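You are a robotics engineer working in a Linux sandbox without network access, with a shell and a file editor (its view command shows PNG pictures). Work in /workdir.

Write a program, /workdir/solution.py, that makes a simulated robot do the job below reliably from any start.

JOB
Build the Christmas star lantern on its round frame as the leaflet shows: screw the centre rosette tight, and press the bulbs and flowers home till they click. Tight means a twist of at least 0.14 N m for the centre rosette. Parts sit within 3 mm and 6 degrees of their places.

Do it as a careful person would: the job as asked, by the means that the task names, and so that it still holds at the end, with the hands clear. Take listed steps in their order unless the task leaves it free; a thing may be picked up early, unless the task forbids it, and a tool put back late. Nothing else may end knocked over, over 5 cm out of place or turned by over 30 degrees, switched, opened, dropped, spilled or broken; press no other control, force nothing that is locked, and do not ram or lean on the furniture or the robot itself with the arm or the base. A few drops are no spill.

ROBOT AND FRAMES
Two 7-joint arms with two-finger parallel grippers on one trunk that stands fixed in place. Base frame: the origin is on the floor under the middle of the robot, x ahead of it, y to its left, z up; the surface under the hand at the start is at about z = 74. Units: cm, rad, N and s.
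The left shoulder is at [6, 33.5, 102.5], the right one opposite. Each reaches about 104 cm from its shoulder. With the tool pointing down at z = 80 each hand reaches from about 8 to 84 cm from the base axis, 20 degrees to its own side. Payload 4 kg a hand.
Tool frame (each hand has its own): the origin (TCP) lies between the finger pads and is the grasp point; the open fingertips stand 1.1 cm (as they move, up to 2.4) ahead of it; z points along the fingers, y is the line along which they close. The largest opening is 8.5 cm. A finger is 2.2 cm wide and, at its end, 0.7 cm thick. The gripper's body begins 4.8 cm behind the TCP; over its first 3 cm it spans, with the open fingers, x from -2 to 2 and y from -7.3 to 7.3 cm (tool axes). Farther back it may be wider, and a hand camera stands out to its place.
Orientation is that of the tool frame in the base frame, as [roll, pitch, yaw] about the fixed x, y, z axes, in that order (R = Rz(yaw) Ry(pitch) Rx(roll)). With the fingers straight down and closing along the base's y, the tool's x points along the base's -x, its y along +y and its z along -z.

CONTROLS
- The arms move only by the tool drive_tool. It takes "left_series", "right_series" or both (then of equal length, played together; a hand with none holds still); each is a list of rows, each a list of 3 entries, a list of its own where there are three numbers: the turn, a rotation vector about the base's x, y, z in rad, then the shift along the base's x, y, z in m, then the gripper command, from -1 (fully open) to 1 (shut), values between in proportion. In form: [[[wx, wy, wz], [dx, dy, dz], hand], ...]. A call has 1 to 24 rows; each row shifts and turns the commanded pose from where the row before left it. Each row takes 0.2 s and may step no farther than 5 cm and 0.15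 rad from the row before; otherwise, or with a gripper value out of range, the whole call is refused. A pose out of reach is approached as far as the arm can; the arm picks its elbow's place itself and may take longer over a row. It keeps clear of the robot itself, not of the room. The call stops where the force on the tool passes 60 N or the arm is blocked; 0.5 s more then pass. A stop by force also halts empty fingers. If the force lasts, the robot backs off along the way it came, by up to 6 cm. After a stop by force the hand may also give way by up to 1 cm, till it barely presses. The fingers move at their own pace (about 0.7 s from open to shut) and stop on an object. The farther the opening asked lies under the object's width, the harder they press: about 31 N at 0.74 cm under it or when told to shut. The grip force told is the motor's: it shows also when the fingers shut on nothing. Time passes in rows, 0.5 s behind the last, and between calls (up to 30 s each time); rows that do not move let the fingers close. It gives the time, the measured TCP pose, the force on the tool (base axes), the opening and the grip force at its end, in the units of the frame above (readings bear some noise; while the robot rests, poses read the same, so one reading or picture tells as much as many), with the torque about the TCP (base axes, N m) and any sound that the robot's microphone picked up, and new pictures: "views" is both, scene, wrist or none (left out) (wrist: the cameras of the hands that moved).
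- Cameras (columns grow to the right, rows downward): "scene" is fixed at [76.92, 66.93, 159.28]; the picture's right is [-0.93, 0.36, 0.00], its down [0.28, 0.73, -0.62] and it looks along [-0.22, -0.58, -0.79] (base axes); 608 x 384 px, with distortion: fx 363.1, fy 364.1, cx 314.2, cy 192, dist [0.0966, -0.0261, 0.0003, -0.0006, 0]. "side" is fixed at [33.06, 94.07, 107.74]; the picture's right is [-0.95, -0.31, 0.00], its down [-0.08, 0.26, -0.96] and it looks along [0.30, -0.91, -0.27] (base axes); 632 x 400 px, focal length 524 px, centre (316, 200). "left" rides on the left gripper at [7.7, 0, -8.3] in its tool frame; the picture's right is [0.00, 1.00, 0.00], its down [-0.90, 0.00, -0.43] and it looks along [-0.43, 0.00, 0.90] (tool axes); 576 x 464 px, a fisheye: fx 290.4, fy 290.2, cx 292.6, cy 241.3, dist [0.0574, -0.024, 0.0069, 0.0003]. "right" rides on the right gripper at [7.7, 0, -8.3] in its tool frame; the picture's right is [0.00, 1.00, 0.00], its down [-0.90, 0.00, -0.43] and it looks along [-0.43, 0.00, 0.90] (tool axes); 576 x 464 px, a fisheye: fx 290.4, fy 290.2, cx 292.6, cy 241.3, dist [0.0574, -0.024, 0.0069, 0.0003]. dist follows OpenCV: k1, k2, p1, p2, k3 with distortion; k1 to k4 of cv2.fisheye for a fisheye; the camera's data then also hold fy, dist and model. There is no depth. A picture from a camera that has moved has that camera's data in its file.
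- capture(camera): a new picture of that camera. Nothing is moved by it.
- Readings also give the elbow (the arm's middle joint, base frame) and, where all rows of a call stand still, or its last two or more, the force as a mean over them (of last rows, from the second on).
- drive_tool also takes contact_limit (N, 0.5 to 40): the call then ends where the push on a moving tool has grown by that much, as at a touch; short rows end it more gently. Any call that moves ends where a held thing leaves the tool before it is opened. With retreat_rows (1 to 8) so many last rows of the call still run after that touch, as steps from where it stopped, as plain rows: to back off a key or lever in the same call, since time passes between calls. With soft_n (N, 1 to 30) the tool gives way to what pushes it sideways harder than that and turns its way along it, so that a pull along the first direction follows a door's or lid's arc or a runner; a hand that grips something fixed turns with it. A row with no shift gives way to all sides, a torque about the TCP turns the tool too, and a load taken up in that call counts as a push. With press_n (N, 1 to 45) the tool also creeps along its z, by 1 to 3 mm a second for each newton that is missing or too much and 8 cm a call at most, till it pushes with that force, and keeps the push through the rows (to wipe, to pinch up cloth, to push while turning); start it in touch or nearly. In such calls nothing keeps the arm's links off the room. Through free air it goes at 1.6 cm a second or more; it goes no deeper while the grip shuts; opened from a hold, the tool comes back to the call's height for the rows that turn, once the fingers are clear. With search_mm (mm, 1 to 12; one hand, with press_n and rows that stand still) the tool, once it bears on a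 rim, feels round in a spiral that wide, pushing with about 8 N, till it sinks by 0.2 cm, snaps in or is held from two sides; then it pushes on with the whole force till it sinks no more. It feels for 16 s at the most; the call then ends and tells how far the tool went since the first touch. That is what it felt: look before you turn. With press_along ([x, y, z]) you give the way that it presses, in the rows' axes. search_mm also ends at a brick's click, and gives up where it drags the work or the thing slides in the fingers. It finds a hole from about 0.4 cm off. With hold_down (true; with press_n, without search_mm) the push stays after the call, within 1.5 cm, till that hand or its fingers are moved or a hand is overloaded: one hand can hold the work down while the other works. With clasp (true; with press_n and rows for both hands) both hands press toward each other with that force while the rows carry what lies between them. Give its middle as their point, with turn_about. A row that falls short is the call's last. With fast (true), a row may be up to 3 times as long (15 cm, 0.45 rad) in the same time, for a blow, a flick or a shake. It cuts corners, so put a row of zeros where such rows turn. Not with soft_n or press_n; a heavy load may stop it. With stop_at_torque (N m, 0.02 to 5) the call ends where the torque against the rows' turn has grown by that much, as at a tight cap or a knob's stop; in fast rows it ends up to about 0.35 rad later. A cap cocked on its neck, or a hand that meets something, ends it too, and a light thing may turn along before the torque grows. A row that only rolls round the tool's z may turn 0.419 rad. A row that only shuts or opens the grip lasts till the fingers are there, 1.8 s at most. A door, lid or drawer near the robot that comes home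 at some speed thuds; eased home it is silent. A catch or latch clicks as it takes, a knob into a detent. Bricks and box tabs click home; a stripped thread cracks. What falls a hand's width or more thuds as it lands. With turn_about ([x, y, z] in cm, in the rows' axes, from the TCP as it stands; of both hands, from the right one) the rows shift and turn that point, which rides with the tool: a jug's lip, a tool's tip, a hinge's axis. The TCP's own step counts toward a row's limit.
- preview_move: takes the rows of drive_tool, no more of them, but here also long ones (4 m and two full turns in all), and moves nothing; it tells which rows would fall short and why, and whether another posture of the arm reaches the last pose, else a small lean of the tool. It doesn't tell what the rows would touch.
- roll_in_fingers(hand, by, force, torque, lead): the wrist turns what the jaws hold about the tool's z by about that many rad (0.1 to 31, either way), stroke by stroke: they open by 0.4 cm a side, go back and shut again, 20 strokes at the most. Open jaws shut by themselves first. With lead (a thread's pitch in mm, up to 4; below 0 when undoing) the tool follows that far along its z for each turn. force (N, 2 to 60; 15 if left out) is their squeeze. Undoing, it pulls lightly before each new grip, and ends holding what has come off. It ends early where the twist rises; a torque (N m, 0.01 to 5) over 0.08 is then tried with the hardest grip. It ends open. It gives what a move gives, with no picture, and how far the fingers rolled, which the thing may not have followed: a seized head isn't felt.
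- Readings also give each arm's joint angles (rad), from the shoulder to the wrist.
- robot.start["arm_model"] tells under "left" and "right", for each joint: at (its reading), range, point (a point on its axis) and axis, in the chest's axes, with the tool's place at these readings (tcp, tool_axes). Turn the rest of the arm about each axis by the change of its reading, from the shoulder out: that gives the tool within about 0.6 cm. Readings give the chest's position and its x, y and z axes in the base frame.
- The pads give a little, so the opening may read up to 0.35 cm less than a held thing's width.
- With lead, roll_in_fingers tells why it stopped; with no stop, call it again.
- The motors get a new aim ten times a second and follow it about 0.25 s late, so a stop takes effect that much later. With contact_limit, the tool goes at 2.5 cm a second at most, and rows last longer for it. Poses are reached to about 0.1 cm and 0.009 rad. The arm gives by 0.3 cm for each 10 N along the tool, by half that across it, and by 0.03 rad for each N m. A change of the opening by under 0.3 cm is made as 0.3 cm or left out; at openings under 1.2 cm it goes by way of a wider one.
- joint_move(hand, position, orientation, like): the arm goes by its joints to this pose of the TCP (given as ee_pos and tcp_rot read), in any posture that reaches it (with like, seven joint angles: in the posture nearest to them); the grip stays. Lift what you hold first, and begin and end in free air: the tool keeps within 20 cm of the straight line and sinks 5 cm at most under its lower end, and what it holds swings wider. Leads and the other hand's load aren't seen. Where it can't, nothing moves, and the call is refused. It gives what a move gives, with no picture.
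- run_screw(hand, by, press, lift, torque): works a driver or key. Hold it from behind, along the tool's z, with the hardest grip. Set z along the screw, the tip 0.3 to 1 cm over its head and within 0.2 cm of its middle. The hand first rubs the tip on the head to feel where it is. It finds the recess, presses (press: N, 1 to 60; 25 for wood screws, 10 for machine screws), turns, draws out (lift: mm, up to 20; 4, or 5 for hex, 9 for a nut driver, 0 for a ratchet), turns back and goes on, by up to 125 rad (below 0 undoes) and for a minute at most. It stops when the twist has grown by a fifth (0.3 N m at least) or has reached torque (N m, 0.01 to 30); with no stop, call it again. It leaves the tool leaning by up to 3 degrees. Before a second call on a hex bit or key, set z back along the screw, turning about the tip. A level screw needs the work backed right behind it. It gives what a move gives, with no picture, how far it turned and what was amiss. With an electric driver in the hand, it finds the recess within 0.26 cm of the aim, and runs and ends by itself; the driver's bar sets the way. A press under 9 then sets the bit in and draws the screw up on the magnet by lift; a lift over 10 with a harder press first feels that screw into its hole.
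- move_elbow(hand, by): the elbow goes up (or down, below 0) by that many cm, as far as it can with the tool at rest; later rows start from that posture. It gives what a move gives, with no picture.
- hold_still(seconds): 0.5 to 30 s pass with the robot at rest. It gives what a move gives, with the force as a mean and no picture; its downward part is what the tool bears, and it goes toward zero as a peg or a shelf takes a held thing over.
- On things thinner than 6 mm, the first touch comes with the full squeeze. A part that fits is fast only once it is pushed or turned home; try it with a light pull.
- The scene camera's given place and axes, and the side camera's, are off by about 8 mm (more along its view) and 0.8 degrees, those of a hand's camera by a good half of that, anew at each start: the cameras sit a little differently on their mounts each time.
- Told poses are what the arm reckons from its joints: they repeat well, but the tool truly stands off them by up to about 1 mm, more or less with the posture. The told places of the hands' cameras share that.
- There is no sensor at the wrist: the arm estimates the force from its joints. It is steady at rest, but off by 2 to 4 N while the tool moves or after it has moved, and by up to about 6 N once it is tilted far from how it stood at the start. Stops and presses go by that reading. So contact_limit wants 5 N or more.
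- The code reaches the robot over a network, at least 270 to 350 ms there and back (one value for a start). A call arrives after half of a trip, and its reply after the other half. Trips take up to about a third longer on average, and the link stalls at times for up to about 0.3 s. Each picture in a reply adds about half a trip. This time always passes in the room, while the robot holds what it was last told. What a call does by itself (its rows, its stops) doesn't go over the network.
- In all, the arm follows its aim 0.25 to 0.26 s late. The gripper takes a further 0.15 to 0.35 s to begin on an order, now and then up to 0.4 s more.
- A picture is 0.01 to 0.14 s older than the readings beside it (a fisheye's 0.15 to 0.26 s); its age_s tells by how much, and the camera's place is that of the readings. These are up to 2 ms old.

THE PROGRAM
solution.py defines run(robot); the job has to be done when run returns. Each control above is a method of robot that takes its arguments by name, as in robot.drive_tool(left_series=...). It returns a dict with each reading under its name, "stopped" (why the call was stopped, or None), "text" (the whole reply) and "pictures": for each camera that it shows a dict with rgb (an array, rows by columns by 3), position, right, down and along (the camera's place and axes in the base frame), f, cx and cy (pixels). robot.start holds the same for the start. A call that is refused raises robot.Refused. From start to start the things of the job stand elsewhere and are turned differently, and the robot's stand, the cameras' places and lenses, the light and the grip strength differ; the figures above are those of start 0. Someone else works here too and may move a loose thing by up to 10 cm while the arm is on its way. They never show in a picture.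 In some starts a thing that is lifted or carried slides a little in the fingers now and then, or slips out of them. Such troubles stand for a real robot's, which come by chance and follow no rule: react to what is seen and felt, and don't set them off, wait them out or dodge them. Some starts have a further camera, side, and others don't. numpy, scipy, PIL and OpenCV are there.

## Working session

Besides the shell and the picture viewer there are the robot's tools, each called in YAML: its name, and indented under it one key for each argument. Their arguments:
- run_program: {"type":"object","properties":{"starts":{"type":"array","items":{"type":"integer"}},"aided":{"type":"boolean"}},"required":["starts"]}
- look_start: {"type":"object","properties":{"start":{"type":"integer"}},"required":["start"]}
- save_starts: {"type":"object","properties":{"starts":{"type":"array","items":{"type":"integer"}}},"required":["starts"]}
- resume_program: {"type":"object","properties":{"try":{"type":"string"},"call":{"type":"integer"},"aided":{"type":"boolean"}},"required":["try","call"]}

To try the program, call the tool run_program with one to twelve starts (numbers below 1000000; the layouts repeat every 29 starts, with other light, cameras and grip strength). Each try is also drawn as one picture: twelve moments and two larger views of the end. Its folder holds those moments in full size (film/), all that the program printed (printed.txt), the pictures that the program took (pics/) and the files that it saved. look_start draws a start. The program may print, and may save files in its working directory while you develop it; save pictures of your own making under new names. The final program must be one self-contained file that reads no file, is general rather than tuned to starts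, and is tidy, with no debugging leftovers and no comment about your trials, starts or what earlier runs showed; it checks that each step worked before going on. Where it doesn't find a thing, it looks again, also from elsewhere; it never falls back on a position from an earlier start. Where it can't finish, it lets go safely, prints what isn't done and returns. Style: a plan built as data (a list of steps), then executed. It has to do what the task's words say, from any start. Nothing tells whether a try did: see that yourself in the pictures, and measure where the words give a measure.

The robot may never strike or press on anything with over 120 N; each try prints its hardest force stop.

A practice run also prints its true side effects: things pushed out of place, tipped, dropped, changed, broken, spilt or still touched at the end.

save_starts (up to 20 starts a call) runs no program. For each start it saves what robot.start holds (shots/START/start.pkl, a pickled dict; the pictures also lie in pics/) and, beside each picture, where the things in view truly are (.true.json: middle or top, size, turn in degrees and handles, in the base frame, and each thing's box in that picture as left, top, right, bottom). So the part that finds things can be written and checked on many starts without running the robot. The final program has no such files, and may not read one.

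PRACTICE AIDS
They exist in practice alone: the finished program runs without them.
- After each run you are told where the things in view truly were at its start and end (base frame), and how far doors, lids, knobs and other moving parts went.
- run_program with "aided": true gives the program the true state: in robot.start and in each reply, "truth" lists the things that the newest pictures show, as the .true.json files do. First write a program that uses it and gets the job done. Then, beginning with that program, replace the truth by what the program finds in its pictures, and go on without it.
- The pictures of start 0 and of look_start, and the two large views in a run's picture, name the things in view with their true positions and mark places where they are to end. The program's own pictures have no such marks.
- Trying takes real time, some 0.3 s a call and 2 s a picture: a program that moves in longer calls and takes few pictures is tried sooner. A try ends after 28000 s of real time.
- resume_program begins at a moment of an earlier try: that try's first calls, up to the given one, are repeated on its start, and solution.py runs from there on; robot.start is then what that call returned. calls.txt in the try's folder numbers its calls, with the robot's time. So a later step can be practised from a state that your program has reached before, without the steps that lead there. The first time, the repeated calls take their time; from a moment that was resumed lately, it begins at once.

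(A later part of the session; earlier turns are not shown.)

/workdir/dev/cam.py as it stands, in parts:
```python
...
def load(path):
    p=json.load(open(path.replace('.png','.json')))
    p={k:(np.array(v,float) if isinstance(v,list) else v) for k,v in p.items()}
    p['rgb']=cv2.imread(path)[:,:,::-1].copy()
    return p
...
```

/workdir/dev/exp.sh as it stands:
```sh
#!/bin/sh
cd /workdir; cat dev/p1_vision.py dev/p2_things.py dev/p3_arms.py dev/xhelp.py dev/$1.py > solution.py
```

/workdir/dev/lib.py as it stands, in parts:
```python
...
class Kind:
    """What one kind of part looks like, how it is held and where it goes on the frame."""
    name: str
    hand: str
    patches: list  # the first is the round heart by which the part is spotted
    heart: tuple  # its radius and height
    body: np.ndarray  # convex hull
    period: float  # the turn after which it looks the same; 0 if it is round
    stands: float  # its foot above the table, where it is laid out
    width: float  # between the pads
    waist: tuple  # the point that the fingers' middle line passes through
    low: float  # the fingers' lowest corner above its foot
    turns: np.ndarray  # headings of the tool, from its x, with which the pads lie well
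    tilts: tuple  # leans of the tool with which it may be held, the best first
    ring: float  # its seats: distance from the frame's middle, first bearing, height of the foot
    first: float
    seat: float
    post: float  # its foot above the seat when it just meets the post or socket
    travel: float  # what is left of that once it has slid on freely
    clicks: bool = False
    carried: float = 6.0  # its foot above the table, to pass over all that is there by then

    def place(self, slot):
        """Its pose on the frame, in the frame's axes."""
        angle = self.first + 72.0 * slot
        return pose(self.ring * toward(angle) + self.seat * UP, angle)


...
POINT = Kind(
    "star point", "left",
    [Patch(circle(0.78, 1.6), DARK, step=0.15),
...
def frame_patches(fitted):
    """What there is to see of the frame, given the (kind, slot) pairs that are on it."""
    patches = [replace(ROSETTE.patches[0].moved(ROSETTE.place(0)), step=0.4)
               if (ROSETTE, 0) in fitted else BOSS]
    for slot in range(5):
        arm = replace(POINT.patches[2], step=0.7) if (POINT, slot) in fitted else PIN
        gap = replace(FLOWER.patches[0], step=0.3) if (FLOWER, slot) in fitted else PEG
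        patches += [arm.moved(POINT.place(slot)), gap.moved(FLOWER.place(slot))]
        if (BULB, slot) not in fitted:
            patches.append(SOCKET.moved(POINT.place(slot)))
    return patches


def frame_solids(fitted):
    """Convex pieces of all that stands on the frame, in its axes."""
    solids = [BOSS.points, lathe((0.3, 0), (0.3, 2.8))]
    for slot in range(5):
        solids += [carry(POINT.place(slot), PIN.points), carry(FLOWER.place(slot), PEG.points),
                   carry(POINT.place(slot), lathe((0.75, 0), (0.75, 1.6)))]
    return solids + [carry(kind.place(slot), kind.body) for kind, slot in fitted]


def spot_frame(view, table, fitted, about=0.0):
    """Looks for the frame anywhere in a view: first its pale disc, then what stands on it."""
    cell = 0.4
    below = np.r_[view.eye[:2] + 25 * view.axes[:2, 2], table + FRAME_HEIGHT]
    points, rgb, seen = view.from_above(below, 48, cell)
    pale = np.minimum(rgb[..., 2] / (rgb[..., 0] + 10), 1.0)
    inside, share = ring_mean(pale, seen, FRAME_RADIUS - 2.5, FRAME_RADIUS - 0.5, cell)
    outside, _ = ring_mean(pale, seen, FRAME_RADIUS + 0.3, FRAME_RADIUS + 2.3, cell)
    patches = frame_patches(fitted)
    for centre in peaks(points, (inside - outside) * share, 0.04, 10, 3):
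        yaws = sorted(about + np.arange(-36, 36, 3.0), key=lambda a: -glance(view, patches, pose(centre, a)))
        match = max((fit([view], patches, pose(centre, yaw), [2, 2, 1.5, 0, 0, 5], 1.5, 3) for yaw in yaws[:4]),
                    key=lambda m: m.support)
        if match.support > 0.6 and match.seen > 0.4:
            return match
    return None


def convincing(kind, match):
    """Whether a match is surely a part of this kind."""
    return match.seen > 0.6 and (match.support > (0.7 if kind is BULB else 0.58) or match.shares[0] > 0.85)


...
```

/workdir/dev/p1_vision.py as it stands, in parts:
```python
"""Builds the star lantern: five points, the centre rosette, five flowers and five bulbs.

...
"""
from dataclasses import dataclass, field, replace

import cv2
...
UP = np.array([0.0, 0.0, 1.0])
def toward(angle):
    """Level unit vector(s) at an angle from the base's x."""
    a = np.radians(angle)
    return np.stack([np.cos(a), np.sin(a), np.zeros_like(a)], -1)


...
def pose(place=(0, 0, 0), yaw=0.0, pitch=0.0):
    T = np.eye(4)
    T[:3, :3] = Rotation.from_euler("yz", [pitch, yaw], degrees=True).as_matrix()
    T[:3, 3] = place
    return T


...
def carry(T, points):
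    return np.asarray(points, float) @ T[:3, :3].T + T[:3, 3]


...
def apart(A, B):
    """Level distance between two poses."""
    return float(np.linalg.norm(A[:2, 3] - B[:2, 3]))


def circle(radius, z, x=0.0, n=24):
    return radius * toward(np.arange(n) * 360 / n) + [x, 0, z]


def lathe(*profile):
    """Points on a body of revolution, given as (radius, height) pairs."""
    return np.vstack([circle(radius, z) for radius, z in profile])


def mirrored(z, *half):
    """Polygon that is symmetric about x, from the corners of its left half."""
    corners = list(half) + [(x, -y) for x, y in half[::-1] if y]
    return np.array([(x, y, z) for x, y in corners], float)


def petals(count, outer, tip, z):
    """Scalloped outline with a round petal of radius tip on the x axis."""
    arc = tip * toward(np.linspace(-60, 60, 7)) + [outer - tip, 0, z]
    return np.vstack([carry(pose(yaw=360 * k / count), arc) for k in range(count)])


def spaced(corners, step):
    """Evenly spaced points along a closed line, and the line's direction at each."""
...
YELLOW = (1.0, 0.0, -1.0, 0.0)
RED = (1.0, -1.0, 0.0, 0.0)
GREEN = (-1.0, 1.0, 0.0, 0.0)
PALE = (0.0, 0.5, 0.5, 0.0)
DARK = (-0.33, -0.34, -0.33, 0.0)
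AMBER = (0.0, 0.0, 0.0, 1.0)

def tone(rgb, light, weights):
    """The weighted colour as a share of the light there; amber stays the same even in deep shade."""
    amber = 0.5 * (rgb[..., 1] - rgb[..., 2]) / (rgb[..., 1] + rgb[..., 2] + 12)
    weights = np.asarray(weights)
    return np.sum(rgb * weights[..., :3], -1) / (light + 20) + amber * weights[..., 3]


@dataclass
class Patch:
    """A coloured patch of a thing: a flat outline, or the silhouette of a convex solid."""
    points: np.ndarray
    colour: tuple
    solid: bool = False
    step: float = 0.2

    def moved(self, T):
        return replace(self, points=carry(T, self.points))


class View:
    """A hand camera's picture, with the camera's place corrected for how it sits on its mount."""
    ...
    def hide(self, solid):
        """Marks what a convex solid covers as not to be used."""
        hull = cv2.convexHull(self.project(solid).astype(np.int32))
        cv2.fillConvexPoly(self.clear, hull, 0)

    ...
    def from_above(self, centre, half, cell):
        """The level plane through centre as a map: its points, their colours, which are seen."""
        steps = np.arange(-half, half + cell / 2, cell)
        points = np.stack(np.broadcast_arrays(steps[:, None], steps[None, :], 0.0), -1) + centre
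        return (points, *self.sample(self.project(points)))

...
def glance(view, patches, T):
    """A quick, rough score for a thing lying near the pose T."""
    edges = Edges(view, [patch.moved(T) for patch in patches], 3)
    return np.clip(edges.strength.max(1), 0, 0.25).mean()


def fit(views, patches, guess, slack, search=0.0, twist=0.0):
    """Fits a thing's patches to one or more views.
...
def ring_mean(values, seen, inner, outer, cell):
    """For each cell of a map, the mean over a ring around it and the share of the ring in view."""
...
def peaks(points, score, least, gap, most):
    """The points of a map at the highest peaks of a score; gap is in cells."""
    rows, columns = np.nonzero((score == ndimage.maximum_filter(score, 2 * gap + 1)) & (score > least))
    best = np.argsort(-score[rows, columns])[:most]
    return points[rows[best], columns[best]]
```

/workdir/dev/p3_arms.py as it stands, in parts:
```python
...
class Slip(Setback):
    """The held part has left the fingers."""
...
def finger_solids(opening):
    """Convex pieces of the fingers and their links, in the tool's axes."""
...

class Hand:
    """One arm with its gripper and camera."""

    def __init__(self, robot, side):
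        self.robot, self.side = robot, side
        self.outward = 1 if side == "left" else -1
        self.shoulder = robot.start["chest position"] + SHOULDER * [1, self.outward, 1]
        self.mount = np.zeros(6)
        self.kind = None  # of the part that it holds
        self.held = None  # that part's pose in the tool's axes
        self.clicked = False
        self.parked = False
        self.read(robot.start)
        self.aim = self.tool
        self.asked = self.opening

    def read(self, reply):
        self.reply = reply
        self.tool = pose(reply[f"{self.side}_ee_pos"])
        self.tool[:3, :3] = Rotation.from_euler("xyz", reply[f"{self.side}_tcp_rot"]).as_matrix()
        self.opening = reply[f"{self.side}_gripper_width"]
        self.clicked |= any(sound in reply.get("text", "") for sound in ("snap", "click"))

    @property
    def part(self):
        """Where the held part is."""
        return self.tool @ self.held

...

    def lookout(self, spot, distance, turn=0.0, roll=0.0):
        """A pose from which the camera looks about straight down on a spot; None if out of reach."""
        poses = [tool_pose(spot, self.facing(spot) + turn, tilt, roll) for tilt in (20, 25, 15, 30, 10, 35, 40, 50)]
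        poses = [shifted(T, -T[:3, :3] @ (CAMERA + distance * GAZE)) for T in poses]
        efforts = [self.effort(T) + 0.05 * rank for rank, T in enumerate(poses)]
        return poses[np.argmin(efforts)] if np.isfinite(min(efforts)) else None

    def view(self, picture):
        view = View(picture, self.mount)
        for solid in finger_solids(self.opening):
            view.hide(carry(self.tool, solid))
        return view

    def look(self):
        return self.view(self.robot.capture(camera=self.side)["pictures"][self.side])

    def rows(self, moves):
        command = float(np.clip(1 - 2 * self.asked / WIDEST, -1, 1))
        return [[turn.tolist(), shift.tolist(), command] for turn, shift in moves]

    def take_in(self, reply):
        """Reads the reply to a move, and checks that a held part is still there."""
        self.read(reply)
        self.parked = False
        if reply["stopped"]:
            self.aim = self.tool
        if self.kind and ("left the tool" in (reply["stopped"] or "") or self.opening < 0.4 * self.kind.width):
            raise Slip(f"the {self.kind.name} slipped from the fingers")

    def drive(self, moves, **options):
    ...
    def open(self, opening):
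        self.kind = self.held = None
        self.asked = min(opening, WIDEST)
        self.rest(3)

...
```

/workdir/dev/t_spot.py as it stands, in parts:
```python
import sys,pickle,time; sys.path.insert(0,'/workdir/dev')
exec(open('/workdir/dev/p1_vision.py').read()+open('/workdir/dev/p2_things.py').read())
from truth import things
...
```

```bash
cd /workdir; mkdir -p dev/old; cp dev/p[1-4]*.py dev/old/; python - <<'E'
s=open('dev/p1_vision.py').read()
s=s.replace('''from dataclasses import dataclass, field, replace
''','''from dataclasses import dataclass, replace
from functools import lru_cache
''')
s=s.replace('AMBER = (0.0, 0.0, 0.0, 1.0)','AMBER = (0.5, 0.0, -0.5, 1.0)')
s=s.replace('''def circle(radius''','''def crossing(eyes, points):
    """The point nearest to the rays from some eyes through a point each."""
    across = [np.eye(3) - np.outer(ray, ray) / (ray @ ray) for ray in np.subtract(points, eyes)]
    return np.linalg.solve(sum(across), sum(A @ eye for A, eye in zip(across, eyes)))


def circle(radius''')
open('dev/p1_vision.py','w').write(s)
E
cat > dev/p2_things.py <<'E'


# ---------------------------------------------------------------- the lantern kit

FRAME_HEIGHT = 1.4  # the frame's face above the table
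FRAME_RADIUS = 14.8
TRAY_HEIGHT = 0.6
SOCKET_RING, PIN_RING, PEG_RING = 6.6, 10.2, 10.8
THICKNESS = 1.6  # of a star point


@dataclass(eq=False)
class Kind:
    """What one kind of part looks like, how it is held and where it goes on the frame."""
    name: str
    hand: str
    patches: list  # the first is the round heart by which the part is spotted
    heart: tuple  # its radius and height
    body: np.ndarray  # convex hull
    period: float  # the turn after which it looks the same; 0 if it is round
    waists: tuple  # where along its x the pads may lie and how wide it is there, the best first
    middle: float  # the height at which the fingers' middle line crosses the waist
    low: float  # the fingers' lowest corner above its foot
    turns: np.ndarray  # headings of the tool, from its x, with which the pads lie well
    tilts: tuple  # leans of the tool with which it may be held, the best first
    ring: float  # its seats: distance from the frame's middle, first bearing, height of the foot
    first: float
    seat: float
    post: float  # its foot above the seat when it just meets the post or socket
    travel: float  # what is left of that once it has slid on freely
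    clicks: bool = False
    stands: float = TRAY_HEIGHT  # its foot above the table, where it is laid out
    carried: float = 6.0  # its foot above the table, to pass over all that is there by then

    def place(self, slot):
        """Its pose on the frame, in the frame's axes."""
        angle = self.first + 72.0 * slot
        return pose(self.ring * toward(angle) + self.seat * UP, angle)

    def slack(self, rise, lean=0.0):
        """How far a fit may stray from a guess of its pose."""
        return [1, 1, rise, lean, lean, 8 if self.period else 0]


def point_face(z):
    return spaced(mirrored(z, (7.3, 0.27), (-2.2, 2.92), (-4.92, 0.97)), 0.5)[0]


POINT = Kind(
    "star point", "left",
    [Patch(circle(0.78, THICKNESS), DARK, step=0.15),
     Patch(circle(0.32, THICKNESS, PIN_RING - SOCKET_RING), DARK, step=0.15),
     Patch(mirrored(THICKNESS, (3.11, 0), (-1.77, 1.73), (-3.93, 0)), PALE, step=0.25),
     Patch(mirrored(THICKNESS, (7.21, 0.18), (-2.18, 2.78), (-4.83, 0.88)), RED, step=0.4)],
    heart=(0.8, THICKNESS), body=np.vstack([point_face(0), point_face(THICKNESS)]), period=360,
    waists=((1.1, 4.7), (0.2, 5.2), (2.4, 3.95), (-0.5, 5.55), (3.7, 3.25), (-2.2, 5.85)),
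    middle=1.0, low=0.35, turns=np.array([0, 180]), tilts=(15, 22, 30, 5),
    ring=SOCKET_RING, first=0, seat=0.0, post=THICKNESS, travel=0.0)
ROSETTE = Kind(
    "centre rosette", "right",
    [Patch(circle(1.13, 2.02), RED, step=0.12), Patch(petals(10, 2.65, 0.7, 2.0), YELLOW)],
    heart=(1.13, 2.0), body=lathe((2.7, 0), (2.7, 2.1)), period=36,
    waists=((0, 5.3),), middle=1.3, low=0.4, turns=np.arange(0, 360, 18), tilts=(20, 27, 34, 10),
    ring=0.0, first=0, seat=THICKNESS, post=1.2, travel=0.4)
FLOWER = Kind(
    "flower", "right",
    [Patch(circle(0.94, 1.56), YELLOW, step=0.12), Patch(petals(8, 2.07, 0.64, 1.55), GREEN)],
    heart=(0.95, 1.55), body=lathe((2.2, 0), (2.2, 1.8)), period=45,
    waists=((0, 4.3),), middle=1.0, low=0.35, turns=np.arange(0, 360, 22.5), tilts=(22, 28, 34, 12),
    ring=PEG_RING, first=36, seat=0.0, post=0.75, travel=0.15, clicks=True)
BULB = Kind(
    "bulb", "right",
    [Patch(lathe((0.75, 2.1), (1.0, 3.15), (0.78, 3.8), (0.4, 4.25), (0.25, 4.5)), AMBER, True, 0.12)],
    heart=(1.0, 3.1), body=lathe((0.3, 0), (0.9, 1.0), (1.05, 3.1), (0.4, 4.5)), period=0,
    waists=((0, 2.0),), middle=2.7, low=1.5, turns=np.arange(0, 360, 15), tilts=(20, 27, 34, 10),
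    ring=SOCKET_RING, first=0, seat=0.6, post=1.0, travel=0.15, clicks=True,
    stands=TRAY_HEIGHT + 0.2, carried=7.3)
KINDS = (POINT, ROSETTE, FLOWER, BULB)

RACK = lathe((2.4, 0), (2.4, 1.0))  # the stretch of the rack around one bulb
BOSS = Patch(lathe((1.17, 0), (1.17, 1.4)), YELLOW, True)
PIN = Patch(lathe((0.25, 0), (0.25, 0.72), (0.1, 0.92)) + [PIN_RING - SOCKET_RING, 0, 0], YELLOW, True, 0.15)
PEG = Patch(lathe((0.35, 0), (0.35, 0.55), (0.3, 0.6)), YELLOW, True, 0.15)
SOCKET = Patch(circle(0.43, 1.5), DARK, step=0.12)


def frame_patches(fitted):
    """What there is to see of the frame, given the (kind, slot) pairs that are on it."""
    patches = [replace(ROSETTE.patches[0].moved(ROSETTE.place(0)), step=0.4)
               if (ROSETTE, 0) in fitted else BOSS]
    for slot in range(5):
        arm = replace(POINT.patches[2], step=0.7) if (POINT, slot) in fitted else PIN
        gap = replace(FLOWER.patches[0], step=0.3) if (FLOWER, slot) in fitted else PEG
        patches += [arm.moved(POINT.place(slot)), gap.moved(FLOWER.place(slot))]
        if (BULB, slot) not in fitted:
            patches.append(SOCKET.moved(POINT.place(slot)))
    return patches


def frame_solids(fitted):
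    """Convex pieces of all that stands on the frame, in its axes."""
    solids = [BOSS.points, lathe((0.3, 0), (0.3, 2.8))]
    for slot in range(5):
        solids += [carry(POINT.place(slot), PIN.points), carry(FLOWER.place(slot), PEG.points),
                   carry(POINT.place(slot), lathe((0.75, 0), (0.75, THICKNESS)))]
    return solids + [carry(kind.place(slot), kind.body) for kind, slot in fitted]


def spot_frame(view, table, fitted, about=0.0):
    """Looks for the frame anywhere in a view: first its pale disc, then what stands on it."""
    cell = 0.4
    below = np.r_[view.eye[:2] + 25 * view.axes[:2, 2], table + FRAME_HEIGHT]
    points, rgb, seen = view.from_above(below, 48, cell)
    pale = np.minimum(rgb[..., 2] / (rgb[..., 0] + 10), 1.0)
    inside, share = ring_mean(pale, seen, FRAME_RADIUS - 2.5, FRAME_RADIUS - 0.5, cell)
    outside, _ = ring_mean(pale, seen, FRAME_RADIUS + 0.3, FRAME_RADIUS + 2.3, cell)
    patches = frame_patches(fitted)
    for centre in peaks(points, (inside - outside) * share, 0.04, 10, 3):
        yaws = sorted(about + np.arange(-36, 36, 3.0), key=lambda a: -glance(view, patches, pose(centre, a)))
        fits = [fit([view], patches, pose(centre, yaw), [2, 2, 1.5, 0, 0, 5], 1.5, 3) for yaw in yaws[:4]]
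        match = max(fits, key=lambda m: m.support)
        if match.support > 0.6 and match.seen > 0.4:
            return match
    return None


def convincing(kind, match):
    """Whether a match is surely a part of this kind."""
    return match.seen > 0.6 and (match.support > (0.66 if kind is BULB else 0.58) or match.shares[0] > 0.85)


def turned_to_suit(view, kind, T):
    """The pose T, turned about the part's axis to where the view bears it out best."""
    turns = np.arange(0, kind.period or 1, min(9, kind.period / 6) or 1)
    return max((T @ pose(yaw=turn) for turn in turns), key=lambda A: glance(view, kind.patches, A))


def fit_part(views, kind, guess, rise, search=0.0):
    """Fits a part as it is guessed to lean, and where that will not do, with any lean."""
    match = fit(views, kind.patches, guess, kind.slack(rise), search, 4 if kind.period else 0)
    if match.support < 0.8 and kind.period:
        leaning = match
        for _ in range(2):
            leaning = fit(views, kind.patches, leaning.pose, kind.slack(rise, 10))
        if leaning.support > match.support + 0.1:
            return leaning
    return match


def spot_parts(view, kind, level):
    """The poses of all parts of a kind that a view shows right side up, with their foot near a level."""
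    cell, (radius, height) = 0.15, kind.heart
    points, rgb, seen = view.from_above(np.r_[view.eye[:2] + 20 * view.axes[:2, 2], level + height], 26, cell)
    colour = tone(rgb, ring_mean(rgb.max(2), seen, 0, radius + 0.6, cell)[0], kind.patches[0].colour)
    inside, share = ring_mean(colour, seen, 0, radius - 0.15, cell)
    outside, _ = ring_mean(colour, seen, radius + 0.15, radius + 0.6, cell)
    found = []
    for heart in peaks(points, (inside - outside) * (share > 0.9), 0.15, 8, 14):
        guess = turned_to_suit(view, kind, pose(heart - height * UP))
        match = fit_part([view], kind, guess, 0.5 if kind.period else 0.1, 0.3)
        fresh = all(apart(match.pose, T) > 1.5 for T in found)
        if fresh and convincing(kind, match) and match.shares[-1] > 0.5:
            found.append(match.pose)
    return found
E
python - <<'E'
s=open('/workdir/dev/p3_arms.py').read()
s=s.replace('''        self.kind = None  # of the part that it holds
        self.held = None  # that part's pose in the tool's axes
''','''        self.load = None
''')
s=s.replace('''class Hand:
''','''@dataclass
class Load:
    """A part in a hand."""
    kind: Kind
    pose: np.ndarray  # in the tool's axes
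    width: float
    opening: float  # to which the fingers go to let it free
    origin: np.ndarray  # the pose in which it lay


class Hand:
''')
s=s.replace('''        self.clicked |= any(sound in reply.get("text", "") for sound in ("snap", "click"))
''','''        for sound in re.findall(r"snap|click|pop", "".join(re.findall(r"heard:.*", reply.get("text", "")))):
            self.clicked = sound != "pop"
''')
s=s.replace("return self.tool @ self.held","return self.tool @ self.load.pose")
s=s.replace('''        if self.kind and ("left the tool" in (reply["stopped"] or "") or self.opening < 0.4 * self.kind.width):
            raise Slip(f"the {self.kind.name} slipped from the fingers")
''','''        if self.load and ("left the tool" in (reply["stopped"] or "") or self.opening < 0.4 * self.load.width):
            raise Slip(f"the {self.load.kind.name} slipped from the fingers")
''')
s=s.replace("        self.kind = self.held = None\n","        self.load = None\n")
s=s.replace('''    def view(self, picture):
        view = View(picture, self.mount)
        for solid in finger_solids(self.opening):
            view.hide(carry(self.tool, solid))
        return view

    def look(self):
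        return self.view(self.robot.capture(camera=self.side)["pictures"][self.side])
''','''    def look(self):
        view = View(self.robot.capture(camera=self.side)["pictures"][self.side], self.mount)
        for solid in finger_solids(self.opening):
            view.hide(carry(self.tool, solid))
        return view
''')
s=s.replace('''    def lookout(self''','''    def bringing(self, kind, held, place):
        """The easiest pose of the tool that brings a held part to a place, spun to any like position."""
        spins = np.arange(0, 360, kind.period or 15)
        return min((place @ pose(yaw=spin) @ np.linalg.inv(held) for spin in spins), key=self.effort)

    def lookout(self''')
open('/workdir/dev/p3_arms.py','w').write(s+"\n")
s=open('/workdir/dev/p1_vision.py').read()
s=s.replace('from dataclasses import','import re\nfrom dataclasses import')
open('/workdir/dev/p1_vision.py','w').write(s)
E
grep -rh 'searched' runs/02*/log.txt | cut -c1-420 | head
```

```text
  [372] searched [57.42  7.27 76.2 ] y16.5 l0.6 gap=0.11 hand=F[-0.51, -0.41, 6.33] w1.99 [31.3 20.6  0.4] the right tool went since the first touch: [0.21, 0.17, -0.97] | stopped in row 8 (right hand): it sank and bears again, or is held from two sides; the commanded pose is now the measured one
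  [332] searched [58.97 16.46 76.19] y30.0 l1.8 gap=0.1 hand=F[-0.53, -1.26, 6.41] w1.96 [45.5 21.7 -0.5] the right tool went since the first touch: [-0.38, -0.29, 0.0] | stopped in row 8 (right hand): it sank and bears again, or is held from two sides; the commanded pose is now the measured one
  [298] searched [67.71 -5.99 75.33] y10.5 l0.5 gap=-0.1 hand=F[-0.26, -0.1, 7.29] w4.12 [33.2 22.3  0.4] the right tool went since the first touch: [-0.01, 0.0, -0.08] | heard: snap | stopped in row 8 (right hand): it sank and bears again, or is held from two sides; the commanded pose is now the measured one
  [386] searched [53.78 -3.74 76.08] y22.7 l1.3 gap=0.05 hand=F[1.1, -0.79, 7.54] w1.99 [37.2 20.8  0.8] the right tool went since the first touch: [0.03, 0.13, -0.97] | stopped in row 8 (right hand): it sank and bears again, or is held from two sides; the commanded pose is now the measured one
```

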